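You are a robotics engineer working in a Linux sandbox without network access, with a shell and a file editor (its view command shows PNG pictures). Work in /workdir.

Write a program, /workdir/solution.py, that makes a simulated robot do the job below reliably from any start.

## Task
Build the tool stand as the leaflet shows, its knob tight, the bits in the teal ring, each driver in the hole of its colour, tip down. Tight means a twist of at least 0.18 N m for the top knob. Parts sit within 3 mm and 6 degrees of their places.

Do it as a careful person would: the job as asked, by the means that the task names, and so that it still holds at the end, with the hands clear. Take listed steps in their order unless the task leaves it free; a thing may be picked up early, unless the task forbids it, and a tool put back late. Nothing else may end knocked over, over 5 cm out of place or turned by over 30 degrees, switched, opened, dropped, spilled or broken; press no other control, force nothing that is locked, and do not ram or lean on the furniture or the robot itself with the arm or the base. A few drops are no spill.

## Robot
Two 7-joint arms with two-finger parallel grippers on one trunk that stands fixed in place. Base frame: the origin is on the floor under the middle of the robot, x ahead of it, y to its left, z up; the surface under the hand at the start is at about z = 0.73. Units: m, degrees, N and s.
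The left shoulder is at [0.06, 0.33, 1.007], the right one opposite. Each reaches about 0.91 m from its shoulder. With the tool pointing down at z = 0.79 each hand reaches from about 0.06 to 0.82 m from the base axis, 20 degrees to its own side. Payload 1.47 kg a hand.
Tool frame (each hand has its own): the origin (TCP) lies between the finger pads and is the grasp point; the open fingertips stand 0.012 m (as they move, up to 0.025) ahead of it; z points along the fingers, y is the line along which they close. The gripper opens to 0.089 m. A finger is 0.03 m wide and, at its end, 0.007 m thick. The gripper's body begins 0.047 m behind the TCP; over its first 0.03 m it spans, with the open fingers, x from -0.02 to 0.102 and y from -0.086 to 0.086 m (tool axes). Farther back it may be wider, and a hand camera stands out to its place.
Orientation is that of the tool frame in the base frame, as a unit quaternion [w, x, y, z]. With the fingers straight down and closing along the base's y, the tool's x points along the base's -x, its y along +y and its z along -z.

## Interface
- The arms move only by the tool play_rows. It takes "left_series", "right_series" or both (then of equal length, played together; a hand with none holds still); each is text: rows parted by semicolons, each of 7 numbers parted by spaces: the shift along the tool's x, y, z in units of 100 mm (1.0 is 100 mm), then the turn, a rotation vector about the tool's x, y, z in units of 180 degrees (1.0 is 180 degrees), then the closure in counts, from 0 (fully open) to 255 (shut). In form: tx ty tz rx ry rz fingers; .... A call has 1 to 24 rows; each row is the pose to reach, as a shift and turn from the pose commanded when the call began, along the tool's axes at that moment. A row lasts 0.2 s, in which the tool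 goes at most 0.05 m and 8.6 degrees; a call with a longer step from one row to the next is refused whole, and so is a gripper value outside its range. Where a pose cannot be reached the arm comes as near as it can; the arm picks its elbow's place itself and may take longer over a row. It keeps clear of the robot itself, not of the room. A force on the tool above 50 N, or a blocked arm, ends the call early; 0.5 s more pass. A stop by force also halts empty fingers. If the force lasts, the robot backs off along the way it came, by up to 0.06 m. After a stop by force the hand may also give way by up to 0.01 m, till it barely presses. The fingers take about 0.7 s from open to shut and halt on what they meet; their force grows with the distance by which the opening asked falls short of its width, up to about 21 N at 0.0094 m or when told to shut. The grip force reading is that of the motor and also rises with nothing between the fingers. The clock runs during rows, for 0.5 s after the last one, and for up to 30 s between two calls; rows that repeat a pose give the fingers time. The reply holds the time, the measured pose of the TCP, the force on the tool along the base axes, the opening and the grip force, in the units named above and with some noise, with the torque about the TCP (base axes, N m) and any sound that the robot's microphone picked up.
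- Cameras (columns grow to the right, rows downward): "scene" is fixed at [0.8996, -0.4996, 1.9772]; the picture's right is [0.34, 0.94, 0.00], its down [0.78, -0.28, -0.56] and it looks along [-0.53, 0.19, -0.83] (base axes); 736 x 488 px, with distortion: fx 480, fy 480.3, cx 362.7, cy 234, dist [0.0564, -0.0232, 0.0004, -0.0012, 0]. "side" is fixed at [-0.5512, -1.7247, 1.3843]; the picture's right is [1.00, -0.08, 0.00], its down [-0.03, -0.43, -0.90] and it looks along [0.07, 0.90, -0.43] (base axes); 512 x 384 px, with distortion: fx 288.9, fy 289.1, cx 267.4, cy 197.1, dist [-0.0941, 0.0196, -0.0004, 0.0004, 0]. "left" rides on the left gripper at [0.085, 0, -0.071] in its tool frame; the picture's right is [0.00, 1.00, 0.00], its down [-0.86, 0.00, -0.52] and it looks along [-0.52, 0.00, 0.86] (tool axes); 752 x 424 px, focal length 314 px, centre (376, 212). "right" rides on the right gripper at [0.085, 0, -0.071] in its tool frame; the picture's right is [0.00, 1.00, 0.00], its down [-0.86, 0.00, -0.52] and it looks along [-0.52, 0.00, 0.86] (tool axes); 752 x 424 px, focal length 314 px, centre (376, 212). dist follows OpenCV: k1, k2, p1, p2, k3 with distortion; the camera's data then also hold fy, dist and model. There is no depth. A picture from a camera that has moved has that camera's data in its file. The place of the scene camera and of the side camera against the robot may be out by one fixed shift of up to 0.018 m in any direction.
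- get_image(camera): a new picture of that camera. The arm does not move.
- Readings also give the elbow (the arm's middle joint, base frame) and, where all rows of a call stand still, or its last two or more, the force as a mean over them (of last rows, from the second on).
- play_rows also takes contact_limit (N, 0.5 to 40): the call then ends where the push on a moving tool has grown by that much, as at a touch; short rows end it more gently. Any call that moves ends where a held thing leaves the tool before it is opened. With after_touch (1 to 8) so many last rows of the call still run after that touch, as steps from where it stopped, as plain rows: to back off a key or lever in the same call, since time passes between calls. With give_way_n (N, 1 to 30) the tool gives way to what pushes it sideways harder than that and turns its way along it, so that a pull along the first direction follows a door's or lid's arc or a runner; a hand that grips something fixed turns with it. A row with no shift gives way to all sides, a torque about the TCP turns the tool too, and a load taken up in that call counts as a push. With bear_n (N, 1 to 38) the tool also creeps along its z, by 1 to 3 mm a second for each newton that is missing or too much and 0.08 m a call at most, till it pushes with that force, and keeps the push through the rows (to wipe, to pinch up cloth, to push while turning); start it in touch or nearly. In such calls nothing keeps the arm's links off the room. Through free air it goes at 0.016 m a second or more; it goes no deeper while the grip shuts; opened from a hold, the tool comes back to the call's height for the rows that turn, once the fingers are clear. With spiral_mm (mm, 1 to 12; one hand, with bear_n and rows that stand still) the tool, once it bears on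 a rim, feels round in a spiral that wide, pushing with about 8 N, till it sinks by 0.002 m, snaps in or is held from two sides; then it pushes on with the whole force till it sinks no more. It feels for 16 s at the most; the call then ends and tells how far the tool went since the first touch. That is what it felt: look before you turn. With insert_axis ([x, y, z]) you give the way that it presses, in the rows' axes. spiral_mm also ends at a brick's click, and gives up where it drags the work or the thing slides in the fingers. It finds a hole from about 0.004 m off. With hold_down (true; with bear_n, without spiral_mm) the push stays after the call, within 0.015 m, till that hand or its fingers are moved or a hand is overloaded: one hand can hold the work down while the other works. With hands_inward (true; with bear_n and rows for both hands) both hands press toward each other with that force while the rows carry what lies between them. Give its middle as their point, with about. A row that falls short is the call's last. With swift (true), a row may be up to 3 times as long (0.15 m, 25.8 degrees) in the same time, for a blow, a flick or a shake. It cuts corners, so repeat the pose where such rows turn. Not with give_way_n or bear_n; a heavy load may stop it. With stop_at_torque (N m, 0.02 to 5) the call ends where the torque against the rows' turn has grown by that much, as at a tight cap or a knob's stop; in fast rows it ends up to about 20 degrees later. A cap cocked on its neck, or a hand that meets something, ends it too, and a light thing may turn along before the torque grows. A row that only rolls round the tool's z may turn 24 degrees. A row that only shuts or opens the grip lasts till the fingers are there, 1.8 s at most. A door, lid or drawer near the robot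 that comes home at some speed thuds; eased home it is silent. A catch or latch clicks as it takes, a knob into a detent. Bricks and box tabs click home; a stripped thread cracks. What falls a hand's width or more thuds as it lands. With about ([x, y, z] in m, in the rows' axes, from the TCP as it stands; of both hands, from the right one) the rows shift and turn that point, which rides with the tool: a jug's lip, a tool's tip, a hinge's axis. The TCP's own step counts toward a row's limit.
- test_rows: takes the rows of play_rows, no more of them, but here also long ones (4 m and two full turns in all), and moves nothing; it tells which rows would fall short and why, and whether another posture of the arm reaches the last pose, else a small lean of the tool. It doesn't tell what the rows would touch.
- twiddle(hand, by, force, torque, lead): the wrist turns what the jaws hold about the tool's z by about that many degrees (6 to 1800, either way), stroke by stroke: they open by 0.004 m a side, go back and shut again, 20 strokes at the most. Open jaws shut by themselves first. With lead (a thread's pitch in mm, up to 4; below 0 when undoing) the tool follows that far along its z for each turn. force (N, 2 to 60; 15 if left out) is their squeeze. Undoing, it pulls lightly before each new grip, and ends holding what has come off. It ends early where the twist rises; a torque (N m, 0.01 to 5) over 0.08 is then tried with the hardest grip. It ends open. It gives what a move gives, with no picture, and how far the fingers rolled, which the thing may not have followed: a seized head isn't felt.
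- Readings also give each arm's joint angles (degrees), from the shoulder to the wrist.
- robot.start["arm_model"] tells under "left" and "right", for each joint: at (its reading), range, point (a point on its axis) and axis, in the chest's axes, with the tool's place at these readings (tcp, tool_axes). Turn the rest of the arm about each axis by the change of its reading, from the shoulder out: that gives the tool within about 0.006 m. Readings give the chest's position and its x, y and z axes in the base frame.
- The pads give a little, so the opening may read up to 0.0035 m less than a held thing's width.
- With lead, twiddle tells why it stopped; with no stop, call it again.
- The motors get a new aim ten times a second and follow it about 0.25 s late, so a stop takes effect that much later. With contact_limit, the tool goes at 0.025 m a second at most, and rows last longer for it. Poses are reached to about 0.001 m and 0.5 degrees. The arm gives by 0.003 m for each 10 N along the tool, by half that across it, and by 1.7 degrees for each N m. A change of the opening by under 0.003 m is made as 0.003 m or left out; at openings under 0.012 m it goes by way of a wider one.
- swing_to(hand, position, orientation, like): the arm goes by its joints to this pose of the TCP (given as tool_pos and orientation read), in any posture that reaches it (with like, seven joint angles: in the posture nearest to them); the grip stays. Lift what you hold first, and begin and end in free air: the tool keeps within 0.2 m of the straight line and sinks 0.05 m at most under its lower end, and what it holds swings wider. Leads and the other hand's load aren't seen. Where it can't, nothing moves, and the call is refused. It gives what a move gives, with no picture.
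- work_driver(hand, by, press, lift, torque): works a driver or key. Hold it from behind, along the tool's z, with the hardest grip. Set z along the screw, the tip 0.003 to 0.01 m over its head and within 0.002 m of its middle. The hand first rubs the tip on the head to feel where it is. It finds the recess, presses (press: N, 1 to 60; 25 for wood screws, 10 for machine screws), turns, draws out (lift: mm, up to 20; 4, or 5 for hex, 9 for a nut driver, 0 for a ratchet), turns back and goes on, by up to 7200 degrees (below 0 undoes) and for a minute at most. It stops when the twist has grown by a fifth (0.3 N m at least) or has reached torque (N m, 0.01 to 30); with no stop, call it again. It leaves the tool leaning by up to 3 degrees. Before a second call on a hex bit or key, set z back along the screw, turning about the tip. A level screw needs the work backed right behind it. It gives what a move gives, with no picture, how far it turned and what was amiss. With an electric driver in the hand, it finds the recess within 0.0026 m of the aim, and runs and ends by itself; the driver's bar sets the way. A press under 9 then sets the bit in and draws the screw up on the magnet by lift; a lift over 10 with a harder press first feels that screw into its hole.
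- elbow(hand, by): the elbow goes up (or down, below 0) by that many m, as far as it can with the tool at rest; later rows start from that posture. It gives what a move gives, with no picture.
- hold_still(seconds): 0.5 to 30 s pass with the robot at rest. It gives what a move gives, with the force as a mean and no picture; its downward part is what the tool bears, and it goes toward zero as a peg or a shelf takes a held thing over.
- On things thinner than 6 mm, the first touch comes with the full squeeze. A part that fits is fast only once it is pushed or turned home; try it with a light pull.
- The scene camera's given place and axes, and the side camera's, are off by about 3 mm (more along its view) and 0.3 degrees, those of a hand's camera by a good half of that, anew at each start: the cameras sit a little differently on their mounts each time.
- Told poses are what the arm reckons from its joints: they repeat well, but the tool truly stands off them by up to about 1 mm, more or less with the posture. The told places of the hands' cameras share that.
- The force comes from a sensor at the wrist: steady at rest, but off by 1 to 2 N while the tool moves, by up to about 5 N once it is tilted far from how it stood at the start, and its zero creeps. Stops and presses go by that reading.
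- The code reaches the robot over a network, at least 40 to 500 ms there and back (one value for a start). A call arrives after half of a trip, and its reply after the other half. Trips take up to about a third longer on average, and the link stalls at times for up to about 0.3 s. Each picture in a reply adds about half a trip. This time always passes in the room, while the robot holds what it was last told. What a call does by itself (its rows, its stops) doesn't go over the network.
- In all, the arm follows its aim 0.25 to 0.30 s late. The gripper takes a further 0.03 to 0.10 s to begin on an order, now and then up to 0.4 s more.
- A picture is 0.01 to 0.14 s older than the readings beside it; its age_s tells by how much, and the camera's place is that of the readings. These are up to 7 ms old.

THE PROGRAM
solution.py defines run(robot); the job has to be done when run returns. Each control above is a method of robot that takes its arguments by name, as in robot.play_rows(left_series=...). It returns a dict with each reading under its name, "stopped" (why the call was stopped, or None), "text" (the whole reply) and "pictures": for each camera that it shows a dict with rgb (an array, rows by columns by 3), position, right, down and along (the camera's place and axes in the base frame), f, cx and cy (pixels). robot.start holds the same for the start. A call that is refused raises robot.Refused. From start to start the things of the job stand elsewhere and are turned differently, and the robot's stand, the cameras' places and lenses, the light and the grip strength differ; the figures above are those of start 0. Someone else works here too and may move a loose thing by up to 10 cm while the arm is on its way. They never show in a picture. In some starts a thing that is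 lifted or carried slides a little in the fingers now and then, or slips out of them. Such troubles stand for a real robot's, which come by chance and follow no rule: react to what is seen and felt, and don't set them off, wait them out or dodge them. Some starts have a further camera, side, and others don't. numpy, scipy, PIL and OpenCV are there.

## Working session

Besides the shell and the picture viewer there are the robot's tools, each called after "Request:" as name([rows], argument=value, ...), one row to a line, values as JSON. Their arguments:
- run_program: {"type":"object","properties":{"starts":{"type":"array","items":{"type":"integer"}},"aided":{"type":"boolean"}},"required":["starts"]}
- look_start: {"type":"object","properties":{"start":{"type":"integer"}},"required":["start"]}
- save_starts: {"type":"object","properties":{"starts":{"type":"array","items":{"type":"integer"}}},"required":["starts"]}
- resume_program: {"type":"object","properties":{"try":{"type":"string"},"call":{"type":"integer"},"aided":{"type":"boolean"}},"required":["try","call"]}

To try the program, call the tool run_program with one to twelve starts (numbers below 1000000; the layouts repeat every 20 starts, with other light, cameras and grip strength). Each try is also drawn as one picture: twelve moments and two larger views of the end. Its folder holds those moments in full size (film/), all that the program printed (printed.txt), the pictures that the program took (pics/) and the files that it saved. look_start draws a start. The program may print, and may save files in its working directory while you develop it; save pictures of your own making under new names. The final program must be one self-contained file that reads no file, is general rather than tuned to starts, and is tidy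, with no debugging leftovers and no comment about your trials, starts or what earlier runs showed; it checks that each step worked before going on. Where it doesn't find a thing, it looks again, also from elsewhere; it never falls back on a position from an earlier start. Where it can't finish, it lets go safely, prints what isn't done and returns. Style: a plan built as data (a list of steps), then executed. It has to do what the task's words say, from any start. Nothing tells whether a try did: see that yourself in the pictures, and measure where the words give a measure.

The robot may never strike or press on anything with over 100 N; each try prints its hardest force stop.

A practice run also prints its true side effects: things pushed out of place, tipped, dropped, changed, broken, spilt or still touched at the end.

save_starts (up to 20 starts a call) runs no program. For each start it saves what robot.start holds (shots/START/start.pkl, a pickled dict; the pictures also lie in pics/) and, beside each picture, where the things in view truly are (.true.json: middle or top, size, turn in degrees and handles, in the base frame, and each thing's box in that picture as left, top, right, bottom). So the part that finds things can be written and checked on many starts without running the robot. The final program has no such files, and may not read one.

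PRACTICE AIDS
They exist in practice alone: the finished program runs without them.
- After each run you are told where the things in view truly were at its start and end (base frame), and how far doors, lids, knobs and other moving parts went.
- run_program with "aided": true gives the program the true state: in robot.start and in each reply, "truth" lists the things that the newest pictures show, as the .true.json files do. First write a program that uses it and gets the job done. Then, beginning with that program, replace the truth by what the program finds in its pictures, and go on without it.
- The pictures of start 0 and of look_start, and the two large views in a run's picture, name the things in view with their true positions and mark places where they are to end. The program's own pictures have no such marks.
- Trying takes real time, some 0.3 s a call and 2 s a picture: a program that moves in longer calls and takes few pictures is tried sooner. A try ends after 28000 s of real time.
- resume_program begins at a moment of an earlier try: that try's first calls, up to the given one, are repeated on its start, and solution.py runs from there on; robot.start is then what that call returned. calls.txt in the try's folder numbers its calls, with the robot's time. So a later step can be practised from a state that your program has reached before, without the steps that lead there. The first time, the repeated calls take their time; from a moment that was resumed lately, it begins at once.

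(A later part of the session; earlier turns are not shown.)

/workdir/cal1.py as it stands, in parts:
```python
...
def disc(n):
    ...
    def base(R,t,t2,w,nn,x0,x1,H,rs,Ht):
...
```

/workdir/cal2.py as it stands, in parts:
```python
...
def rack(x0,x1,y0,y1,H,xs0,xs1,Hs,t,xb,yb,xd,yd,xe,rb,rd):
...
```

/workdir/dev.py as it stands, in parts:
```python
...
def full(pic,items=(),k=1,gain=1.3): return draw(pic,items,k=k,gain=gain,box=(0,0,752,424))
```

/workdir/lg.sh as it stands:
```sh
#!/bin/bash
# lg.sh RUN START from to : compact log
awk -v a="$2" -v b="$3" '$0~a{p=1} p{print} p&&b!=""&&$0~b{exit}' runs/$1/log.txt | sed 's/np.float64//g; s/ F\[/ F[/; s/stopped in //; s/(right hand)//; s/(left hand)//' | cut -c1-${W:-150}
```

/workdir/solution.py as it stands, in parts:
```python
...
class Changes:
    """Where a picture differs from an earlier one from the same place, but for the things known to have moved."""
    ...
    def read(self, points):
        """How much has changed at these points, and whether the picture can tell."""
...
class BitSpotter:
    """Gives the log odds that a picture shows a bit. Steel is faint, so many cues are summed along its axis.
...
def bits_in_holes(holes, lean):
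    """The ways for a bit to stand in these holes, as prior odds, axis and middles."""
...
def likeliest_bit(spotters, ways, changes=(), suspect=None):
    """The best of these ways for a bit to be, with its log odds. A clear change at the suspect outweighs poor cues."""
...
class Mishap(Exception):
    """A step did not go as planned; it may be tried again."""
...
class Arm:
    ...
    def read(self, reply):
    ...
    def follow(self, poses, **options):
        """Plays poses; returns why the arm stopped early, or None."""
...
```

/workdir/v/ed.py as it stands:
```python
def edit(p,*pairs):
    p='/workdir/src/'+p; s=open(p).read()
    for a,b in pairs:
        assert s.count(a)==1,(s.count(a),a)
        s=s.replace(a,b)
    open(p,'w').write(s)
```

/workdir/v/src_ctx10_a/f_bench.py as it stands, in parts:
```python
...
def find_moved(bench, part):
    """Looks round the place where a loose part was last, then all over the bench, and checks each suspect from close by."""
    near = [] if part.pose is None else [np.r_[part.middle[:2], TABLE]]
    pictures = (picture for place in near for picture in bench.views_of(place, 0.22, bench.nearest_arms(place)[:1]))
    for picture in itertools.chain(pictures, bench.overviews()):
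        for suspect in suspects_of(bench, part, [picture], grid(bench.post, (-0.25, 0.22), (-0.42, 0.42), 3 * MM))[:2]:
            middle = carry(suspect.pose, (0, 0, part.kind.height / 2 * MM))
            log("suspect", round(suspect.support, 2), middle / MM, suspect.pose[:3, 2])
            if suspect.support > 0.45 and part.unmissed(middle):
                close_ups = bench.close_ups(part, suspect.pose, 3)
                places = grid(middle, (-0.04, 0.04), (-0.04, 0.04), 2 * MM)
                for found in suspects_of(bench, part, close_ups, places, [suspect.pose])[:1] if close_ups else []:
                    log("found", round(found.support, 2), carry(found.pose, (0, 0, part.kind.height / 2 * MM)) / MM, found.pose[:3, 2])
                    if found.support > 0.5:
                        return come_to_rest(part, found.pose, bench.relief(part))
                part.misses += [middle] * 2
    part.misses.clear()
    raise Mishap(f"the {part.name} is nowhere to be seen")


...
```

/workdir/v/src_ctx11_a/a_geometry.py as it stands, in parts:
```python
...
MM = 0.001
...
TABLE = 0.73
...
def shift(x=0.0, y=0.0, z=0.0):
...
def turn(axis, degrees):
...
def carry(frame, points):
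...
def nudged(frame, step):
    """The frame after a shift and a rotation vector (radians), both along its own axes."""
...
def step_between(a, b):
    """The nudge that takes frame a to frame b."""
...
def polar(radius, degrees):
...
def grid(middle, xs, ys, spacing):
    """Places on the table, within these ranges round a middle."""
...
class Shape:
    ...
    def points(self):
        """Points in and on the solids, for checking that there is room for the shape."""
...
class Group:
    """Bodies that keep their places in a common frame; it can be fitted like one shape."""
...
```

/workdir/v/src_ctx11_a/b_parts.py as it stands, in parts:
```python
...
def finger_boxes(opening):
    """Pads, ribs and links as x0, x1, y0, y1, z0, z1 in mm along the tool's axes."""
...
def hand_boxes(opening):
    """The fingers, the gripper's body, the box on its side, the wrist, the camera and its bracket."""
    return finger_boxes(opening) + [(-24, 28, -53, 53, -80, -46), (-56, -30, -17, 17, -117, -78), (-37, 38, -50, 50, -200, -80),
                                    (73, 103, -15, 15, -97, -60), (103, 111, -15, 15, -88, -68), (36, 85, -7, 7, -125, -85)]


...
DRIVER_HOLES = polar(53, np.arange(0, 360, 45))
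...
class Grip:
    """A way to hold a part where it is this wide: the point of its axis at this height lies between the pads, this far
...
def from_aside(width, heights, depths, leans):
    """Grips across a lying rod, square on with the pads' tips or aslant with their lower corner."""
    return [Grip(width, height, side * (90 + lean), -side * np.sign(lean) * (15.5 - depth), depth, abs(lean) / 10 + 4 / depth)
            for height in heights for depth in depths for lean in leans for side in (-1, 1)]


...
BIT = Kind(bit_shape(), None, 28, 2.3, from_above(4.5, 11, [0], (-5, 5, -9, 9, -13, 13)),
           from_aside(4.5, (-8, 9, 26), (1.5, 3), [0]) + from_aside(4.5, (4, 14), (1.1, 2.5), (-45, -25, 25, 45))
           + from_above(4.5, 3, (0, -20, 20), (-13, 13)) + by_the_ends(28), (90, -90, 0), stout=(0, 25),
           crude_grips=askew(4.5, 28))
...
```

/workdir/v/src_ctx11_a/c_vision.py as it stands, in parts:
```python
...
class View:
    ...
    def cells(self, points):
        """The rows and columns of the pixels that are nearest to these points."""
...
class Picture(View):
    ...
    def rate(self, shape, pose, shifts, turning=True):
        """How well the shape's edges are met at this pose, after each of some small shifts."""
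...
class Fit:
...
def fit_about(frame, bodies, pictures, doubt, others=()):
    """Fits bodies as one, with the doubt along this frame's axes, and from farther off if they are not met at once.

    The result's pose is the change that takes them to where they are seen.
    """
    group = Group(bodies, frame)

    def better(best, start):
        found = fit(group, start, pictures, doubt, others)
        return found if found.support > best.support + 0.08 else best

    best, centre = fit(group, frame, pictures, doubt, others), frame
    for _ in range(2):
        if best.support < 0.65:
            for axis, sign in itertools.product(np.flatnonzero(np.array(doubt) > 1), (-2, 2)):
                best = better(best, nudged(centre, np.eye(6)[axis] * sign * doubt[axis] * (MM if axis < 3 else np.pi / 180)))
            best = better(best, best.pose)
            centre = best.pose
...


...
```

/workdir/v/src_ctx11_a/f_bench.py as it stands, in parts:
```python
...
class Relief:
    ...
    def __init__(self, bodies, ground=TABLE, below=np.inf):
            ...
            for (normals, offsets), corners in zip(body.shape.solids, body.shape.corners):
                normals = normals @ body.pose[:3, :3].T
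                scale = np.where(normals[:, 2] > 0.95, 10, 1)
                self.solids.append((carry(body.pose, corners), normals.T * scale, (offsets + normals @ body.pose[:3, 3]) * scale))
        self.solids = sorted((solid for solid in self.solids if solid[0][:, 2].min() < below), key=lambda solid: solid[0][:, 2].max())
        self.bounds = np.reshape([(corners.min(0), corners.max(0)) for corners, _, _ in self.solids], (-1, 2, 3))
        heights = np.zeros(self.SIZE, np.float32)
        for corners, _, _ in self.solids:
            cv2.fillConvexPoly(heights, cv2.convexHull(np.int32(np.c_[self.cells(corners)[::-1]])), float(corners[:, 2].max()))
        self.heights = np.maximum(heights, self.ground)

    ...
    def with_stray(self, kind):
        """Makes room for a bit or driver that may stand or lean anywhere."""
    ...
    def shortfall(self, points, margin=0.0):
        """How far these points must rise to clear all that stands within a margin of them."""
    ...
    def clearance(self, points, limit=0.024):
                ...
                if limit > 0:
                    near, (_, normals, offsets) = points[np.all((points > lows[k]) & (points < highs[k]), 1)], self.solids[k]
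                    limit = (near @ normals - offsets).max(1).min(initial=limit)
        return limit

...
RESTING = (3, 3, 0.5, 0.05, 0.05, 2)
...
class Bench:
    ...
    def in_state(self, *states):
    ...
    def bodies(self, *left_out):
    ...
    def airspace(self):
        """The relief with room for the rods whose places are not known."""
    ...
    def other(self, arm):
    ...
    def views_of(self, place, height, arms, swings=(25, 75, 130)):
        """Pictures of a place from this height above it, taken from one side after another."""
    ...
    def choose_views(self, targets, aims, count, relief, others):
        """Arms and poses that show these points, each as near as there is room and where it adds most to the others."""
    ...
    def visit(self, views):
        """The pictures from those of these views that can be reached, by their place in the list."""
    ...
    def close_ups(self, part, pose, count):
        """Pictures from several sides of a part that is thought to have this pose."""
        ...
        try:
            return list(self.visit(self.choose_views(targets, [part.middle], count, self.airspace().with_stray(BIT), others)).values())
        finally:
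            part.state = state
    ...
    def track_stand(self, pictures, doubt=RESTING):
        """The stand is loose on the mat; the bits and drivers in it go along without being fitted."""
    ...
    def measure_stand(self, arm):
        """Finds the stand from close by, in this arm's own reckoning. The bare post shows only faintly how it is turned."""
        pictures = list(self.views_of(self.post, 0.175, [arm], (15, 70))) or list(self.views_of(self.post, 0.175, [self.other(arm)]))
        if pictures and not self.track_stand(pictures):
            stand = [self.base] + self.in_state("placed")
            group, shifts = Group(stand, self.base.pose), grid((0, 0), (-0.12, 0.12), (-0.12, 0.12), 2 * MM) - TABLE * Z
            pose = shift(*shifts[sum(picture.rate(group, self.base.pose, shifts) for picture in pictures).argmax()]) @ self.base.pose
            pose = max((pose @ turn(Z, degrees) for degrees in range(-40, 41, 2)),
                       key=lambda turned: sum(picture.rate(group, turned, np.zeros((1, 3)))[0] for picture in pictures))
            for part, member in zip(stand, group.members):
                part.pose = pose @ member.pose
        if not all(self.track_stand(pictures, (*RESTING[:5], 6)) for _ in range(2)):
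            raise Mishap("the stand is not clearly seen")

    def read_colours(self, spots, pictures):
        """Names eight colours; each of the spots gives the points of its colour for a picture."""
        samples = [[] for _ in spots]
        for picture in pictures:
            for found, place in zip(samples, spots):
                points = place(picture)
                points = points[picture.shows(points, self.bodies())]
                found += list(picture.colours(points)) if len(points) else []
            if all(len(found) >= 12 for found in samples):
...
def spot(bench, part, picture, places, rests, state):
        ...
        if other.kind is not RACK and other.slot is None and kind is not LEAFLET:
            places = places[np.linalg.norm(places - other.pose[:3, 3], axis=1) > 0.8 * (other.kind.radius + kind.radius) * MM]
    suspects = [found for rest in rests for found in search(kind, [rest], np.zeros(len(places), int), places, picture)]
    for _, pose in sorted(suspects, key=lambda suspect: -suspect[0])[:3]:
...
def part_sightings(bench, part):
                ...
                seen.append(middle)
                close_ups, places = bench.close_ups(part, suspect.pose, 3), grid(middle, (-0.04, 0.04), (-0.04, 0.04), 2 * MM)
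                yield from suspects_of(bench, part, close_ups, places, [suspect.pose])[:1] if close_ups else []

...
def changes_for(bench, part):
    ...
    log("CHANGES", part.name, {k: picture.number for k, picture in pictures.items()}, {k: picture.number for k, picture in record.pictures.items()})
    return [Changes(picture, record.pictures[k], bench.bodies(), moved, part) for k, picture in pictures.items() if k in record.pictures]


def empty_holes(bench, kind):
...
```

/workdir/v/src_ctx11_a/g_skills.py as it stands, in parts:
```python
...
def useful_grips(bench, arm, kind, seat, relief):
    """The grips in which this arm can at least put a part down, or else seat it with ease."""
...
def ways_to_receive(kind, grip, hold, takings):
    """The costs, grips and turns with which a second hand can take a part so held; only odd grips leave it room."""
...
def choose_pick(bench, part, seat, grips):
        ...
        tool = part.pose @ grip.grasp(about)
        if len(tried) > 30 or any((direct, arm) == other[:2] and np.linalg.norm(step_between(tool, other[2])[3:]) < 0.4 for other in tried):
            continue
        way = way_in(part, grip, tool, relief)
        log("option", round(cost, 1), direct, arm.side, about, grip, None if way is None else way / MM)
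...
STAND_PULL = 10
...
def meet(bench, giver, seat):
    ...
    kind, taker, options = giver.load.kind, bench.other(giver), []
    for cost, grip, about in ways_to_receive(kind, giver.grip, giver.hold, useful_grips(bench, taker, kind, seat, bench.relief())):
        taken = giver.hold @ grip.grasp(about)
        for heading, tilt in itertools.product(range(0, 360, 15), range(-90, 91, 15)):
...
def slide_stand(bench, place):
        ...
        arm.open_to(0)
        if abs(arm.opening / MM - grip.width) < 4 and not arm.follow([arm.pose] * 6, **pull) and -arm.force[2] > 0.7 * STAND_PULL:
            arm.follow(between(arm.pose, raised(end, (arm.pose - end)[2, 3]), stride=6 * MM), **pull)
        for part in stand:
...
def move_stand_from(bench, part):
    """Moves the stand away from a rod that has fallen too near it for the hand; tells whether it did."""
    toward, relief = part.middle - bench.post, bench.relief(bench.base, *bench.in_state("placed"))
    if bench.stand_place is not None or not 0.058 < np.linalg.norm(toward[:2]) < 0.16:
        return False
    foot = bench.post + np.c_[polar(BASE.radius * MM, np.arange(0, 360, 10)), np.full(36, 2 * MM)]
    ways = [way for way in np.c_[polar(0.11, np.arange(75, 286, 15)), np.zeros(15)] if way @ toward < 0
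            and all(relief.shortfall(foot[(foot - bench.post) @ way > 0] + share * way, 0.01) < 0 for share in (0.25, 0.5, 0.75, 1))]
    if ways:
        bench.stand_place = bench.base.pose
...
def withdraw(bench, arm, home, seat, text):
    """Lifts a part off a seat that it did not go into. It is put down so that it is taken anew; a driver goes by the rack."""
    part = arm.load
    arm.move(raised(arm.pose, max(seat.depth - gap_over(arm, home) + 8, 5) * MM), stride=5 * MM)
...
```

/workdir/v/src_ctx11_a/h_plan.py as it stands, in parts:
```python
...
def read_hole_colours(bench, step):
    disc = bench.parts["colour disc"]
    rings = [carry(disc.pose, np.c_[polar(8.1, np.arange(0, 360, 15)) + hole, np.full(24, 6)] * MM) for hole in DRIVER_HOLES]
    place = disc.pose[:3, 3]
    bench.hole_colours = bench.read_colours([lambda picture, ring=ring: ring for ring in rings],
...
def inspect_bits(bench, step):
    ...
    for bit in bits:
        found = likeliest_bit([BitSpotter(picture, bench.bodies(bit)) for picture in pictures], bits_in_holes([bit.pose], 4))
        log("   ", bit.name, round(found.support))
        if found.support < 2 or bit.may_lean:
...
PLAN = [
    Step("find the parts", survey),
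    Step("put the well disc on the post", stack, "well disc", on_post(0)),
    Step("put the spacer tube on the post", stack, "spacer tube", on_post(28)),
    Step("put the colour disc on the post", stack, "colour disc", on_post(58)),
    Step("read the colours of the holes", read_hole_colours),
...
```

```bash
cd /workdir && cat > v/e11.py <<'EOF'
exec(open('v/ed.py').read())
edit('a_geometry.py')
edit('b_parts.py',
('''    return finger_boxes(opening) + [(-24, 28, -53, 53, -80, -46), (-56, -30, -17, 17, -117, -78), (-37, 38, -50, 50, -200, -80),
                                    (73, 103, -15, 15, -97, -60), (103, 111, -15, 15, -88, -68), (36, 85, -7, 7, -125, -85)]
''','''    gripper = [(-24, 28, -53, 53, -80, -46), (-56, -30, -17, 17, -117, -78), (-37, 38, -50, 50, -200, -80)]
    camera = [(73, 103, -15, 15, -97, -60), (103, 111, -15, 15, -88, -68), (36, 85, -7, 7, -125, -85)]
    return finger_boxes(opening) + gripper + camera
'''),
('''    return [Grip(width, height, side * (90 + lean), -side * np.sign(lean) * (15.5 - depth), depth, abs(lean) / 10 + 4 / depth)
''','''    return [Grip(width, height, side * (90 + lean), -side * np.sign(lean) * (15.5 - depth), depth,
                 cost=abs(lean) / 10 + 4 / depth)
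'''))
edit('c_vision.py',
('''                best = better(best, nudged(centre, np.eye(6)[axis] * sign * doubt[axis] * (MM if axis < 3 else np.pi / 180)))
''','''                step = sign * doubt[axis] * (MM if axis < 3 else np.pi / 180)
                best = better(best, nudged(centre, step * np.eye(6)[axis]))
'''))
edit('f_bench.py',
('''                normals = normals @ body.pose[:3, :3].T
                scale = np.where(normals[:, 2] > 0.95, 10, 1)
                self.solids.append((carry(body.pose, corners), normals.T * scale, (offsets + normals @ body.pose[:3, 3]) * scale))
        self.solids = sorted((solid for solid in self.solids if solid[0][:, 2].min() < below), key=lambda solid: solid[0][:, 2].max())
''','''                corners, normals = carry(body.pose, corners), normals @ body.pose[:3, :3].T
                scale = np.where(normals[:, 2] > 0.95, 10, 1)
                if corners[:, 2].min() < below:
                    self.solids.append((corners, normals.T * scale, (offsets + normals @ body.pose[:3, 3]) * scale))
        self.solids.sort(key=lambda solid: solid[0][:, 2].max())
'''),
('''            cv2.fillConvexPoly(heights, cv2.convexHull(np.int32(np.c_[self.cells(corners)[::-1]])), float(corners[:, 2].max()))
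''','''            footprint = cv2.convexHull(np.int32(np.c_[self.cells(corners)[::-1]]))
            cv2.fillConvexPoly(heights, footprint, float(corners[:, 2].max()))
'''),
('''                    near, (_, normals, offsets) = points[np.all((points > lows[k]) & (points < highs[k]), 1)], self.solids[k]
''','''                    _, normals, offsets = self.solids[k]
                    near = points[np.all((points > lows[k]) & (points < highs[k]), 1)]
'''),
('''            return list(self.visit(self.choose_views(targets, [part.middle], count, self.airspace().with_stray(BIT), others)).values())
''','''            views = self.choose_views(targets, [part.middle], count, self.airspace().with_stray(BIT), others)
            return list(self.visit(views).values())
'''),
('''        pictures = list(self.views_of(self.post, 0.175, [arm], (15, 70))) or list(self.views_of(self.post, 0.175, [self.other(arm)]))
        if pictures and not self.track_stand(pictures):
            stand = [self.base] + self.in_state("placed")
            group, shifts = Group(stand, self.base.pose), grid((0, 0), (-0.12, 0.12), (-0.12, 0.12), 2 * MM) - TABLE * Z
            pose = shift(*shifts[sum(picture.rate(group, self.base.pose, shifts) for picture in pictures).argmax()]) @ self.base.pose
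            pose = max((pose @ turn(Z, degrees) for degrees in range(-40, 41, 2)),
                       key=lambda turned: sum(picture.rate(group, turned, np.zeros((1, 3)))[0] for picture in pictures))
            for part, member in zip(stand, group.members):
                part.pose = pose @ member.pose
        if not all(self.track_stand(pictures, (*RESTING[:5], 6)) for _ in range(2)):
            raise Mishap("the stand is not clearly seen")
''','''        pictures = list(self.views_of(self.post, 0.175, [arm], (15, 70)))
        pictures = pictures or list(self.views_of(self.post, 0.175, [self.other(arm)]))
        if pictures and not self.track_stand(pictures):
            self.search_stand(pictures)
        if not all(self.track_stand(pictures, (*RESTING[:5], 6)) for _ in range(2)):
            raise Mishap("the stand is not clearly seen")

    def search_stand(self, pictures):
        """Finds roughly where the stand has been shifted to, and then how it has been turned."""
        def merits(pose, shifts):
            return sum(picture.rate(group, pose, shifts) for picture in pictures)

        stand = [self.base] + self.in_state("placed")
        group, around = Group(stand, self.base.pose), grid((0, 0), (-0.12, 0.12), (-0.12, 0.12), 2 * MM) - TABLE * Z
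        shifted = shift(*around[merits(self.base.pose, around).argmax()]) @ self.base.pose
        turned = max((shifted @ turn(Z, degrees) for degrees in range(-40, 41, 2)),
                     key=lambda pose: merits(pose, np.zeros((1, 3)))[0])
        for part, member in zip(stand, group.members):
            part.pose = turned @ member.pose
'''),
('''            places = places[np.linalg.norm(places - other.pose[:3, 3], axis=1) > 0.8 * (other.kind.radius + kind.radius) * MM]
''','''            apart = np.linalg.norm(places - other.pose[:3, 3], axis=1)
            places = places[apart > 0.8 * (other.kind.radius + kind.radius) * MM]
'''),
('''                close_ups, places = bench.close_ups(part, suspect.pose, 3), grid(middle, (-0.04, 0.04), (-0.04, 0.04), 2 * MM)
''','''                close_ups = bench.close_ups(part, suspect.pose, 3)
                places = grid(middle, (-0.04, 0.04), (-0.04, 0.04), 2 * MM)
'''),
('''    return [Changes(picture, record.pictures[k], bench.bodies(), moved, part) for k, picture in pictures.items() if k in record.pictures]
''','''    return [Changes(picture, record.pictures[k], bench.bodies(), moved, part)
            for k, picture in pictures.items() if k in record.pictures]
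'''))
edit('g_skills.py',
('''        if len(tried) > 30 or any((direct, arm) == other[:2] and np.linalg.norm(step_between(tool, other[2])[3:]) < 0.4 for other in tried):
            continue
''','''        alike = [other for *how, other in tried if how == [direct, arm]]
        if len(tried) > 30 or any(np.linalg.norm(step_between(tool, other)[3:]) < 0.4 for other in alike):
            continue
'''),
('''    for cost, grip, about in ways_to_receive(kind, giver.grip, giver.hold, useful_grips(bench, taker, kind, seat, bench.relief())):
''','''    takings = useful_grips(bench, taker, kind, seat, bench.relief())
    for cost, grip, about in ways_to_receive(kind, giver.grip, giver.hold, takings):
'''),
('''        if abs(arm.opening / MM - grip.width) < 4 and not arm.follow([arm.pose] * 6, **pull) and -arm.force[2] > 0.7 * STAND_PULL:
''','''        gripped = abs(arm.opening / MM - grip.width) < 4
        if gripped and not arm.follow([arm.pose] * 6, **pull) and -arm.force[2] > 0.7 * STAND_PULL:
'''),
('''    toward, relief = part.middle - bench.post, bench.relief(bench.base, *bench.in_state("placed"))
''','''    def is_free(way):
        front = foot[(foot - bench.post) @ way > 0]
        return all(relief.shortfall(front + share * way, 0.01) < 0 for share in (0.25, 0.5, 0.75, 1))

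    toward, relief = part.middle - bench.post, bench.relief(bench.base, *bench.in_state("placed"))
'''),
('''    ways = [way for way in np.c_[polar(0.11, np.arange(75, 286, 15)), np.zeros(15)] if way @ toward < 0
            and all(relief.shortfall(foot[(foot - bench.post) @ way > 0] + share * way, 0.01) < 0 for share in (0.25, 0.5, 0.75, 1))]
''','''    ways = [way for way in np.c_[polar(0.11, np.arange(75, 286, 15)), np.zeros(15)] if way @ toward < 0 and is_free(way)]
'''),
('''    """Lifts a part off a seat that it did not go into. It is put down so that it is taken anew; a driver goes by the rack."""
''','''    """Lifts a part off a seat that it did not go into, and puts it down to be taken anew; a driver goes by the rack."""
'''))
edit('h_plan.py',
('''    rings = [carry(disc.pose, np.c_[polar(8.1, np.arange(0, 360, 15)) + hole, np.full(24, 6)] * MM) for hole in DRIVER_HOLES]
''','''    paint = polar(8.1, np.arange(0, 360, 15))
    rings = [carry(disc.pose, np.c_[paint + hole, np.full(len(paint), 6)] * MM) for hole in DRIVER_HOLES]
'''),
('''        found = likeliest_bit([BitSpotter(picture, bench.bodies(bit)) for picture in pictures], bits_in_holes([bit.pose], 4))
''','''        spotters = [BitSpotter(picture, bench.bodies(bit)) for picture in pictures]
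        found = likeliest_bit(spotters, bits_in_holes([bit.pose], 4))
'''))
EOF
python3 v/e11.py && python3 build.py final && python3 v/names.py && awk 'length>124 {print FNR": "length": "$0}' solution.py; head -20 solution.py; cat devhook.py; cat sm.sh
```

```text
undefined set()
unused set()
import itertools
from collections import Counter
from dataclasses import dataclass, field
from functools import cached_property, lru_cache, partial

import cv2
import numpy as np
from scipy.optimize import linear_sum_assignment
from scipy.spatial.transform import Rotation

MM = 0.001
X, Y, Z = np.eye(3)
TABLE = 0.73


# ---------------------------------------------------------------- frames

def shift(x=0.0, y=0.0, z=0.0):
    frame = np.eye(4)
    frame[:3, 3] = x, y, z


# ================= development hook
import os as _os, pickle as _pk, time as _time, traceback as _tb
SC = np.array([1e3] * 3 + [57.3] * 3)
np.set_printoptions(suppress=True, precision=2, linewidth=200)
_f = open("log.txt", "w")
def log(*a):
    if a != (None,): _print(*a, file=_f, flush=True)
_NAMES = {"teal ring": "bit ring", "knob": "top knob"}
class _Rec:
    def __init__(s, r):
        s.r, s.start, s.Refused, s.n, s.last, s.move = r, r.start, r.Refused, globals().get("OFFSET", 0), r.start, globals().get("OFFSET", 0)
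        if "left" not in r.start.get("pictures", {}):
            s.start = dict(r.start, pictures={c: r.get_image(camera=c)["pictures"][c] for c in ("left", "right")}); s.n += 2
    def __getattr__(s, name):
        def call(**kw):
            s.n += 1
            try: rep = getattr(s.r, name)(**kw)
            except s.Refused as e:
                log(f"   #{s.n} REFUSED {name} {str(e)[:200]}"); raise
            if name == "get_image":
                c = kw["camera"]
                p = dict(rep["pictures"][c]); p["rgb"] = cv2.imencode(".png", p["rgb"])[1]
                a = _B[0].arms[c == "right"]
                _pk.dump({"pic": p, "opening": s.last.get(c + "_opening"), "mount": a.mount, "side": c,
                          "truth": rep.get("truth"), "world": {b.name: (b.pose, b.state) for b in _B[0].parts.values()},
                          "colours": {b.name: b.colour for b in _B[0].parts.values()}, "hold": a.hold, "load": a.load and a.load.name}, open(f"p{s.n:03d}.pkl", "wb"))
                extra = ""
                for q in _B[0].parts.values():
                    if q.state == "lost" and q.slot is None and q.pose is not None:
                        extra += "".join(f" TRUE {t['centre']} tilt {t['tilt']}" for t in rep.get("truth") or [] if _NAMES.get(q.name, q.name) == t["name"])
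                if a.load is not None and rep.get("truth"):
                    T = a.pose @ a.hold; mid = carry(T, (0, 0, a.load.kind.height / 2 * MM))
                    word = _NAMES.get(a.load.name, {"bit": "spare bit", "dri": "driver"}.get(a.load.name[:3], a.load.name))
                    ts = [t for t in rep["truth"] if word in t["name"]]
                    if ts:
                        t = min(ts, key=lambda t: np.linalg.norm(t["centre"] - mid)); d = (t["centre"] - mid) @ a.pose[:3, :3] / MM
                        extra = f"TRUE-held(tool) {d.round(1)} tilt {t['tilt']} mine {lean_of(T):.0f} dyaw {wrapped(t['yaw'] + 90 - yaw_of(T)):.0f}"
                for q in _B[0].in_state("lost", "loose"):
                    if q.kind.stout and rep.get("truth"):
                        known = [b.middle for b in _B[0].bodies(q)]
                        for t in rep["truth"]:
                            if ("spare" if q.kind is BIT else "driver") in t["name"] and min(np.linalg.norm(k - t["centre"]) for k in known) > 0.006:
                                extra += f" TRUE {t['centre']} tilt {t['tilt']} yaw {t['yaw']}"
                log(f"   #{s.n} pic {c}", extra)
            elif name != "test_rows":
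                s.last, s.move = rep, s.n
                h = kw.get("hand") or ("left" if "left_series" in kw else "right")
                extra = [l for l in rep["text"].split("\n") if not l.startswith(("time", "left_", "right_", "chest", "stopped")) and "joints allow" not in l]
                rows = kw.get(h + "_series", "").count(";") + 1
                stop = (rep["stopped"] or "").replace("the force on the tool changed by as much as was asked", "CONTACT").split("; the commanded")[0]
                log(f"   #{s.n} t{rep['time']:.0f} {name[:4]}{rows} {h[0]} {rep[h+'_tool_pos']} o{rep[h+'_opening']} F{rep[h+'_wrist_force']} J{[round(j) for j in rep[h+'_joint angles']]}", stop, *extra)
            else:
                if "fall short" in rep["text"]: log(f"   #{s.n} test", rep["text"][:200])
            return rep
        return call
_B = []
def dump(bench):
    d = {"arms": [({k: v for k, v in vars(a).items() if k in ("mount", "closure", "bias", "hold")}, a.load and a.load.name, a.grip and vars(a.grip)) for a in bench.arms],
         "more": {b.name: {k: v for k, v in vars(b).items() if k not in ("shape", "kind", "tried")} for b in bench.parts.values()},
         "holes": bench.hole_colours, "leaflet": bench.leaflet.pose, "dir": _os.getcwd(),
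         "stand_place": bench.stand_place, "records": {kind is BIT: ([(a.side, p) for a, p in r.views], {k: (p.source, p.number) for k, p in r.pictures.items()}, {q.name: p for q, p in r.poses.items()}) for kind, r in bench.records.items()}}
    _pk.dump(d, open(f"s{bench.robot.move:03d}.pkl", "wb")); log(f"   state s{bench.robot.move:03d}")
def restore(bench, f):
    d = _pk.load(open("/workdir/runs/" + f, "rb"))
    for n, v in d["more"].items():
        vars(getattr(bench, n) if n in ("base", "rack") else bench.parts[n]).update(v)
    for a, (v, load, seen) in zip(bench.arms, d["arms"]):
        vars(a).update(v); a.load = load and bench.parts[load]; a.grip = seen and Grip(**seen)
        a.read(bench.robot.start)
    bench.hole_colours = d["holes"]; bench.leaflet.pose = d.get("leaflet")
    if bench.post is not None: bench.ground = ground_round(bench.post, bench.leaflet.pose if bench.leaflet.pose is not None else shift(*bench.post + 0.125 * X))
    bench.stand_place = d.get("stand_place")
    for isbit, (v, pics, poses) in d.get("records", {True: d["record"]} if d.get("record") else {}).items():
        P = {}
        for k, (src, n) in pics.items():
            src = src or f.split("/")[0]
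            e = _pk.load(open(f"/workdir/runs/{src}/p{n:03d}.pkl", "rb"))
            P[k] = Picture(dict(e["pic"], rgb=cv2.imdecode(e["pic"]["rgb"], 1)), e["mount"], e["opening"]); P[k].source, P[k].number = src, n
        bench.records[BIT if isbit else DRIVER] = Record([(bench.arms[a == "right"], p) for a, p in v], P, {bench.parts[n]: p for n, p in poses.items()})
_look = Arm.look
def _look2(s):
    p = _look(s); p.number, p.source = s.robot.n, None
    return p
Arm.look = _look2
_init = Bench.__init__
def _init2(s, r):
    _init(s, r); _B.append(s)
    if globals().get("STATE"): restore(s, STATE)
Bench.__init__ = _init2
_run = run
_print = print
def print(*a, **k):
    _print(*a, **k); log("PRINT", *a)
def run(robot):
    t = _time.time(); c = _time.process_time()
    try:
        _run(_Rec(robot))
    except Exception:
        log(_tb.format_exc()); _print(_tb.format_exc()[-600:])
    log("real", round(_time.time() - t), "cpu", round(_time.process_time() - c))
#!/bin/bash
# summary of a run: mishaps, finder lines, timing
P="runs/$1*"; [ -f runs/$1/log.txt ] && P=runs/$1; for d in $P; do [ -f $d/log.txt ] || continue; echo "## $d $(grep -E '^real' $d/log.txt)"
awk '/^==/{step=$0; sub(/== /,"",step)} / pic /{ if (match($0,/TRUE \[.*/)) t=substr($0,RSTART)} /left the tool/&&/#/&&!/PRINT/{print "SLIP", step, $1,$3,$5,$6,$7, substr($0,index($0,"stopped in"),18)} /^(DROP|suspect|PRINT|spiral|stand moved)/{print} /^found/{print $0, t; t=""} /Error|Traceback/{print} /^INSPECT/{i=1;s="";next} i&&/^    (bit|driver)/{s=s" "$3} END{print "INSPECT" s}' $d/log.txt | sed 's/np.float64//g; s/PRINT [^:]*:/!!/; s/  */ /g; s/; the commanded.*//; s/stopped on its way.*/slip/' | cut -c1-${W:-150}; done
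```

```bash
cd /workdir && python3 - <<'EOF'
exec(open('v/ed.py').read())
edit('a_geometry.py',('''import itertools
''','''"""Builds the tool stand as its leaflet shows, and fills it with the bits and drivers from the rack.

The parts are found by fitting their shapes to the pictures of the hands' cameras, and go into their seats by touch.
PLAN, at the end, lists the steps. Each checks its own result; a part that slips or has been moved is found again.
"""
import itertools
'''))
EOF
cat > v/x.py <<'EOF'
import time as _t; DROPS=("driver",); SPAN=(-0.1,0.9); RATE=0.25; SEED=int(_t.time()*1000)%100000
EOF
python3 build.py v/x.py v/inject.py && python3 v/names.py
```

```text
undefined {'STATE'}
unused set()
```

Request:
run_program(starts=[92,93,94,95], aided=true)

```text
start 92: the program ran to its end; ended at 1694 s after 650 calls; force stops 0; side effects: none; picture: runs/037_start92/film.png
truly, at the start (base frame, m): well disc middle [0.404, 0.235, 0.744], turned -85.0 degrees; spacer tube middle [0.385, 0.005, 0.745], turned 177.0 degrees; colour disc middle [0.648, 0.295, 0.741], turned 74.0 degrees; bit ring middle [0.353, -0.171, 0.741], turned -129.0 degrees; precision driver middle [0.614, -0.127, 0.795], turned -90.0 degrees; precision driver middle [0.576, -0.163, 0.795], turned -90.0 degrees; precision driver middle [0.614, -0.199, 0.795], turned -90.0 degrees; precision driver middle [0.576, -0.091, 0.795], turned -90.0 degrees; precision driver middle [0.576, -0.199, 0.795], turned -90.0 degrees; precision driver middle [0.614, -0.163, 0.795], turned -90.0 degrees; precision driver middle [0.576, -0.127, 0.795], turned -90.0 degrees; precision driver middle [0.614, -0.091, 0.795], turned -90.0 degrees; spare bit middle [0.498, -0.082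, 0.748], turned -90.0 degrees; spare bit middle [0.498, -0.107, 0.748], turned -90.0 degrees; spare bit middle [0.498, -0.132, 0.748], turned -90.0 degrees; spare bit middle [0.498, -0.157, 0.748], turned -90.0 degrees
truly, at the end (base frame, m): well disc middle [0.54, 0.06, 0.762], turned -89.0 degrees; colour disc middle [0.54, 0.06, 0.817], turned -89.0 degrees; bit ring middle [0.54, 0.06, 0.839], turned -89.0 degrees; precision driver middle [0.488, 0.059, 0.813], turned -79.0 degrees; precision driver middle [0.504, 0.022, 0.813], turned -14.0 degrees; precision driver middle [0.541, 0.008, 0.813], turned 26.0 degrees; precision driver middle [0.578, 0.023, 0.813], turned 164.0 degrees; precision driver middle [0.592, 0.062, 0.813], turned -48.0 degrees; precision driver middle [0.577, 0.099, 0.813], turned -69.0 degrees; precision driver middle [0.538, 0.114, 0.813], turned -88.0 degrees; precision driver middle [0.503, 0.097, 0.813], turned -79.0 degrees; spare bit middle [0.556, 0.087, 0.846], turned -139.0 degrees; spare bit middle [0.572, 0.061, 0.846], turned 171.0 degrees; spare bit middle [0.525, 0.086, 0.846], turned -78.0 degrees; spare bit middle [0.556, 0.034, 0.846], turned 101.0 degrees; spare bit middle [0.526, 0.033, 0.846], turned 172.0 degrees
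put the matching driver in hole 8: dropped on purpose
put the matching driver in hole 7: dropped on purpose
put the matching driver in hole 6: dropped on purpose

start 93: the program ran to its end; ended at 1550 s after 670 calls; force stops 0; side effects: none; picture: runs/037_start93/film.png
truly, at the start (base frame, m): well disc middle [0.381, 0.133, 0.744], turned 69.0 degrees; spacer tube middle [0.349, -0.131, 0.745], turned -38.0 degrees; colour disc middle [0.577, 0.203, 0.741], turned -22.0 degrees; bit ring middle [0.392, -0.243, 0.741], turned -167.0 degrees; precision driver middle [0.614, -0.177, 0.795], turned -90.0 degrees; precision driver middle [0.576, -0.213, 0.795], turned -90.0 degrees; precision driver middle [0.614, -0.249, 0.795], turned -90.0 degrees; precision driver middle [0.576, -0.141, 0.795], turned -90.0 degrees; precision driver middle [0.576, -0.249, 0.795], turned -90.0 degrees; precision driver middle [0.614, -0.213, 0.795], turned -90.0 degrees; precision driver middle [0.576, -0.177, 0.795], turned -90.0 degrees; precision driver middle [0.614, -0.141, 0.795], turned -90.0 degrees; spare bit middle [0.498, -0.132, 0.748], turned -90.0 degrees; spare bit middle [0.498, -0.157, 0.748], turned -90.0 degrees; spare bit middle [0.498, -0.182, 0.748], turned -90.0 degrees; spare bit middle [0.498, -0.207, 0.748], turned -90.0 degrees
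truly, at the end (base frame, m): well disc middle [0.54, 0.01, 0.762], turned -90.0 degrees; spacer tube middle [0.54, 0.011, 0.791], turned -128.0 degrees; colour disc middle [0.54, 0.01, 0.817], turned -90.0 degrees; bit ring middle [0.54, 0.011, 0.839], turned -90.0 degrees; precision driver middle [0.486, 0.01, 0.813], turned 178.0 degrees; precision driver middle [0.501, -0.027, 0.813], turned -60.0 degrees; precision driver middle [0.541, -0.043, 0.813], turned -110.0 degrees; precision driver middle [0.577, -0.027, 0.813], turned -100.0 degrees; precision driver middle [0.594, 0.011, 0.813], turned -165.0 degrees; precision driver middle [0.576, 0.048, 0.813], turned 18.0 degrees; precision driver middle [0.54, 0.063, 0.813], turned -90.0 degrees; precision driver middle [0.503, 0.048, 0.813], turned -70.0 degrees; top knob middle [0.54, 0.01, 0.861], turned 36.0 degrees; large camera middle [0.39, -0.405, 0.744], turned -90.0 degrees; vibration motor middle [0.39, -0.46, 0.743], turned -90.0 degrees; glued phone middle [0.38, 0.415, 0.735], turned -88.0 degrees
put the matching driver in hole 2: dropped on purpose
put the matching driver in hole 1: dropped on purpose
put the matching driver in hole 1: the fingers met something on their way to the driver 1
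put the matching driver in hole 5: dropped on purpose

start 94: the program ran to its end; ended at 1562 s after 656 calls; force stops 0; side effects: none; picture: runs/037_start94/film.png
truly, at the start (base frame, m): well disc middle [0.284, 0.221, 0.744], turned -95.0 degrees; spacer tube middle [0.327, -0.264, 0.745], turned 160.0 degrees; colour disc middle [0.481, 0.262, 0.741], turned -83.0 degrees; bit ring middle [0.303, -0.085, 0.741], turned 113.0 degrees; precision driver middle [0.514, -0.177, 0.795], turned -90.0 degrees; precision driver middle [0.476, -0.213, 0.795], turned -90.0 degrees; precision driver middle [0.514, -0.249, 0.795], turned -90.0 degrees; precision driver middle [0.476, -0.141, 0.795], turned -90.0 degrees; precision driver middle [0.476, -0.249, 0.795], turned -90.0 degrees; precision driver middle [0.514, -0.213, 0.795], turned -90.0 degrees; precision driver middle [0.476, -0.177, 0.795], turned -90.0 degrees; precision driver middle [0.514, -0.141, 0.795], turned -90.0 degrees; spare bit middle [0.398, -0.132, 0.748], turned -90.0 degrees; spare bit middle [0.398, -0.157, 0.748], turned -90.0 degrees; spare bit middle [0.398, -0.182, 0.748], turned -90.0 degrees; spare bit middle [0.398, -0.207, 0.748], turned -90.0 degrees
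truly, at the end (base frame, m): well disc middle [0.439, 0.011, 0.762], turned -88.0 degrees; spacer tube middle [0.439, 0.01, 0.791], turned 114.0 degrees; colour disc middle [0.439, 0.01, 0.817], turned -89.0 degrees; bit ring middle [0.439, 0.011, 0.839], turned -89.0 degrees; precision driver middle [0.401, -0.027, 0.813], turned -28.0 degrees; precision driver middle [0.439, -0.042, 0.813], turned 10.0 degrees; precision driver middle [0.491, 0.01, 0.813], turned -49.0 degrees; large camera middle [0.29, -0.405, 0.744], turned -90.0 degrees; vibration motor middle [0.29, -0.46, 0.743], turned -90.0 degrees; loudspeaker middle [0.29, -0.345, 0.743], turned -90.0 degrees; glued phone middle [0.28, 0.415, 0.735], turned -88.0 degrees; main board middle [0.38, -0.405, 0.741], turned -90.0 degrees; small camera middle [0.38, -0.46, 0.743], turned -90.0 degrees; glued phone middle [0.372, 0.415, 0.735], turned -91.0 degrees; antenna plate middle [0.38, -0.345, 0.741], turned -90.0 degrees; board shield middle [0.47, -0.405, 0.741], turned -90.0 degrees
put the matching driver in hole 3: dropped on purpose
put the matching driver in hole 8: dropped on purpose
put the matching driver in hole 7: dropped on purpose

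start 95: the program ran to its end; ended at 1494 s after 611 calls; force stops 0; side effects: none; picture: runs/037_start95/film.png
truly, at the start (base frame, m): well disc middle [0.331, 0.351, 0.744], turned -94.0 degrees; spacer tube middle [0.454, 0.013, 0.745], turned 161.0 degrees; colour disc middle [0.497, 0.315, 0.741], turned -171.0 degrees; bit ring middle [0.362, 0.144, 0.741], turned 76.0 degrees; precision driver middle [0.564, -0.077, 0.795], turned -90.0 degrees; precision driver middle [0.526, -0.113, 0.795], turned -90.0 degrees; precision driver middle [0.564, -0.149, 0.795], turned -90.0 degrees; precision driver middle [0.526, -0.041, 0.795], turned -90.0 degrees; precision driver middle [0.526, -0.149, 0.795], turned -90.0 degrees; precision driver middle [0.564, -0.113, 0.795], turned -90.0 degrees; precision driver middle [0.526, -0.077, 0.795], turned -90.0 degrees; precision driver middle [0.564, -0.041, 0.795], turned -90.0 degrees; spare bit middle [0.448, -0.032, 0.748], turned -90.0 degrees; spare bit middle [0.448, -0.057, 0.748], turned -90.0 degrees; spare bit middle [0.448, -0.082, 0.748], turned -90.0 degrees; spare bit middle [0.448, -0.107, 0.748], turned -90.0 degrees
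truly, at the end (base frame, m): well disc middle [0.49, 0.11, 0.762], turned -89.0 degrees; spacer tube middle [0.49, 0.11, 0.791], turned 172.0 degrees; colour disc middle [0.49, 0.11, 0.817], turned -89.0 degrees; bit ring middle [0.49, 0.11, 0.839], turned -89.0 degrees; precision driver middle [0.438, 0.11, 0.813], turned -108.0 degrees; precision driver middle [0.454, 0.071, 0.813], turned -39.0 degrees; precision driver middle [0.49, 0.058, 0.813], turned -64.0 degrees; precision driver middle [0.527, 0.074, 0.813], turned -88.0 degrees; precision driver middle [0.544, 0.112, 0.813], turned 26.0 degrees; precision driver middle [0.649, 0.016, 0.735], turned -16.0 degrees; precision driver middle [0.488, 0.163, 0.813], turned -89.0 degrees; precision driver middle [0.453, 0.147, 0.813], turned -139.0 degrees; spare bit middle [0.505, 0.137, 0.846], turned -140.0 degrees; spare bit middle [0.521, 0.11, 0.846], turned 170.0 degrees; spare bit middle [0.475, 0.137, 0.846], turned -59.0 degrees; spare bit middle [0.506, 0.084, 0.846], turned 51.0 degrees
put the matching driver in hole 2: dropped on purpose
put the matching driver in hole 2: there is no room to grip the driver 6
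put the matching driver in hole 2: there is no room to grip the driver 6
put the matching driver in hole 2: there is no room to grip the driver 6
put the matching driver in hole 2: there is no room to grip the driver 6
put the matching driver in hole 2: there is no room to grip the driver 6
put the matching driver in hole 1: dropped on purpose
put the matching driver in hole 7: dropped on purpose
not done: put the matching driver in hole 2
```

```bash
cd /workdir && ./sm.sh 037; W=170 ./lg.sh runs/037_start95 "DROP driver 6" "no room" | head -60
```

```text
## runs/037_start92 real 1488 cpu 396
spiral [ 0.2 -0.2 -1.8] [-0.04 0.01 0. ]
DROP driver 4 [ 37.85 -65.25 90.43]
!! dropped on purpose
found -7.11 (array([583.51, 22.35, 846.11]), array([-0.01, 0. , -1. ])) TRUE [0.643, -0.017, 0.735] tilt 89 yaw -34.0
suspect 2.4 [647. -8. 737.] [ 0.55 0.84 -0.01]
found 15.1 (array([643.55, -15.22, 735.6 ]), array([ 0.52, 0.86, -0.03])) TRUE [0.643, -0.017, 0.735] tilt 89 yaw -34.0
DROP driver 5 [ 0.73 -52.96 116.06]
!! dropped on purpose
found -5.7 (array([547.01, 7.05, 851.3 ]), array([ 0.02, 0.02, -1. ])) TRUE [0.518, -0.051, 0.735] tilt 89 yaw -111.0
suspect 2.82 [512. -47. 736.] [-0.92 0.39 0.03]
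found 16.75 (array([520.31, -50.3 , 734.88]), array([-0.94, 0.35, 0.02])) TRUE [0.518, -0.051, 0.735] tilt 89 yaw -111.0
found 9.66 (array([463.06, 266.01, 735.41]), array([-0.26, -0.96, 0.02])) TRUE [0.463, 0.264, 0.735] tilt 89 yaw -16.0
DROP driver 2 [ 37.14 -222.29 60.84]
!! dropped on purpose
suspect 0.48 [ 584. -122. 784.] [ 0.5 -0.86 0.1 ]
found 9.55 (array([ 579.84, -163.22, 795.67]), array([0.03, 0.01, 1. ])) TRUE [0.578, -0.163, 0.795] tilt 2 yaw -75.0
INSPECT 0 1 1 5 5 8 2 3
## runs/037_start93 real 1316 cpu 290
DROP driver 6 [ 72.51 -222.22 114.11]
!! dropped on purpose
suspect 0.25 [184. 262. 728.] [0.66 0.75 0.01]
found 11.97 (array([ 612. , -213.35, 794.88]), array([-0.01, 0.02, 1. ])) TRUE [0.612, -0.212, 0.795] tilt 1 yaw -42.0
DROP driver 1 [ 49.57 -57.66 116.02]
!! dropped on purpose
suspect 1.66 [615. -18. 736.] [0.48 0.88 0.06]
found 15.53 (array([609.9 , -26.58, 734.81]), array([0.49, 0.87, 0.02])) TRUE [0.611, -0.026, 0.735] tilt 89 yaw 148.0
found 12.05 (array([479.65, 214.78, 734.9 ]), array([-0.86, -0.5 , 0.01])) TRUE [0.478, 0.214, 0.735] tilt 89 yaw -64.0
!! the fingers met something on their way to the driver 1
found 11.79 (array([ 576.79, -249.31, 793.55]), array([0.04, 0.04, 1. ])) TRUE [0.578, -0.247, 0.795] tilt 3 yaw -105.0
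DROP driver 7 [-25.69 -40.65 116.02]
!! dropped on purpose
suspect 2.99 [465. -79. 735.] [-0.78 0.63 0.01]
found 23.18 (array([473.42, -82.7 , 734.71]), array([-0.8 , 0.6 , 0.02])) TRUE [0.47, -0.082, 0.735] tilt 89 yaw -127.0
INSPECT 8 8 8 8 8 11 9 8
## runs/037_start94 real 1479 cpu 439
spiral [-0.1 -0.1 0.1] [0. 0. 0.01]
spiral [-2.5 0.9 1.5] [0.02 0.1 0.01]
DROP driver 3 [ 38.23 -188.55 87.34]
!! dropped on purpose
found 4.57 (array([ 476.68, -176.72, 794.75]), array([-0.01, 0.04, 1. ])) TRUE [0.476, -0.176, 0.795] tilt 2 yaw -45.0
suspect 0.65 [ 522. -187. 781.] [-0.23 -0.97 0. ]
found -12.21 (array([ 524.5 , -194.06, 780.66]), array([-0.17, -0.98, -0.03])) TRUE [0.476, -0.176, 0.795] tilt 2 yaw -45.0
suspect 0.32 [ 518. -228. 777.] [-0.03 0.98 0.21]
found -9.56 (array([ 522.83, -215.16, 780.11]), array([ 0.07, -0.96, -0.26])) TRUE [0.476, -0.176, 0.795] tilt 2 yaw -45.0
suspect 0.24 [ 484. -171. 813.] [ 0.03 -0.04 1. ]
suspect 0.24 [ 484. -171. 813.] [ 0.03 -0.04 1. ]
DROP driver 4 [ 36.77 -151.47 62.08]
!! dropped on purpose
suspect 0.67 [ 491. -202. 780.] [-0.26 -0.97 0.02]
found 8.36 (array([ 478.27, -139.94, 794.47]), array([0.03, 0.03, 1. ])) TRUE [0.478, -0.139, 0.795] tilt 2 yaw -76.0
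DROP driver 5 [ 32.12 -143.56 94.34]
!! dropped on purpose
suspect 3.48 [ 351. -224. 740.] [-0.64 0.77 -0.04]
found 23.75 (array([ 357.52, -231.7 , 741.02]), array([-0.66, 0.75, -0.07])) TRUE [0.357, -0.231, 0.74] tilt 94 yaw 43.0
INSPECT 6 4 6 5 6 5 2 1
## runs/037_start95 real 1283 cpu 283
DROP driver 6 [ 48.49 -48.74 134.18]
!! dropped on purpose
suspect 2.63 [651. 26. 735.] [ 0.29 0.96 -0. ]
found 21.39 (array([648.92, 15.95, 733.71]), array([0.29, 0.96, 0.03])) TRUE [0.649, 0.016, 0.735] tilt 89 yaw -16.0
!! there is no room to grip the driver 6
found 12.33 (array([648.23, 15.27, 734.52]), array([0.29, 0.96, 0.03])) TRUE [0.649, 0.016, 0.735] tilt 89 yaw -16.0
!! there is no room to grip the driver 6
found 11.39 (array([648.16, 15.53, 734.6 ]), array([0.29, 0.96, 0.03])) TRUE [0.649, 0.016, 0.735] tilt 89 yaw -16.0
!! there is no room to grip the driver 6
found 12.37 (array([648.2 , 15.68, 734.39]), array([0.29, 0.96, 0.03])) TRUE [0.649, 0.016, 0.735] tilt 89 yaw -16.0
!! there is no room to grip the driver 6
found 12.65 (array([648.15, 15.13, 734.32]), array([0.29, 0.96, 0.03])) TRUE [0.649, 0.016, 0.735] tilt 89 yaw -16.0
!! there is no room to grip the driver 6
DROP driver 1 [ 42.38 -173.77 134.53]
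!! dropped on purpose
suspect 2.41 [570. 22. 735.] [-0.74 -0.66 -0.13]
found 19.17 (array([562.46, 16.24, 734.9 ]), array([0.78, 0.63, 0.03])) TRUE [0.562, 0.016, 0.735] tilt 89 yaw 129.0
DROP driver 5 [ 73.01 -261.18 60.81]
!! dropped on purpose
suspect 1.33 [642. 20. 732.] [ 0.33 0.94 -0.01]
found 9.65 (array([ 563.11, -149.97, 794.21]), array([-0.03, 0.04, 1. ])) TRUE [0.562, -0.147, 0.795] tilt 3 yaw -75.0
!! put the matching driver in hole 2
INSPECT 9 9 9 12 11 6 9awk: fatal: cannot open file `runs/runs/037_start95/log.txt' for reading: No such file or directory
```

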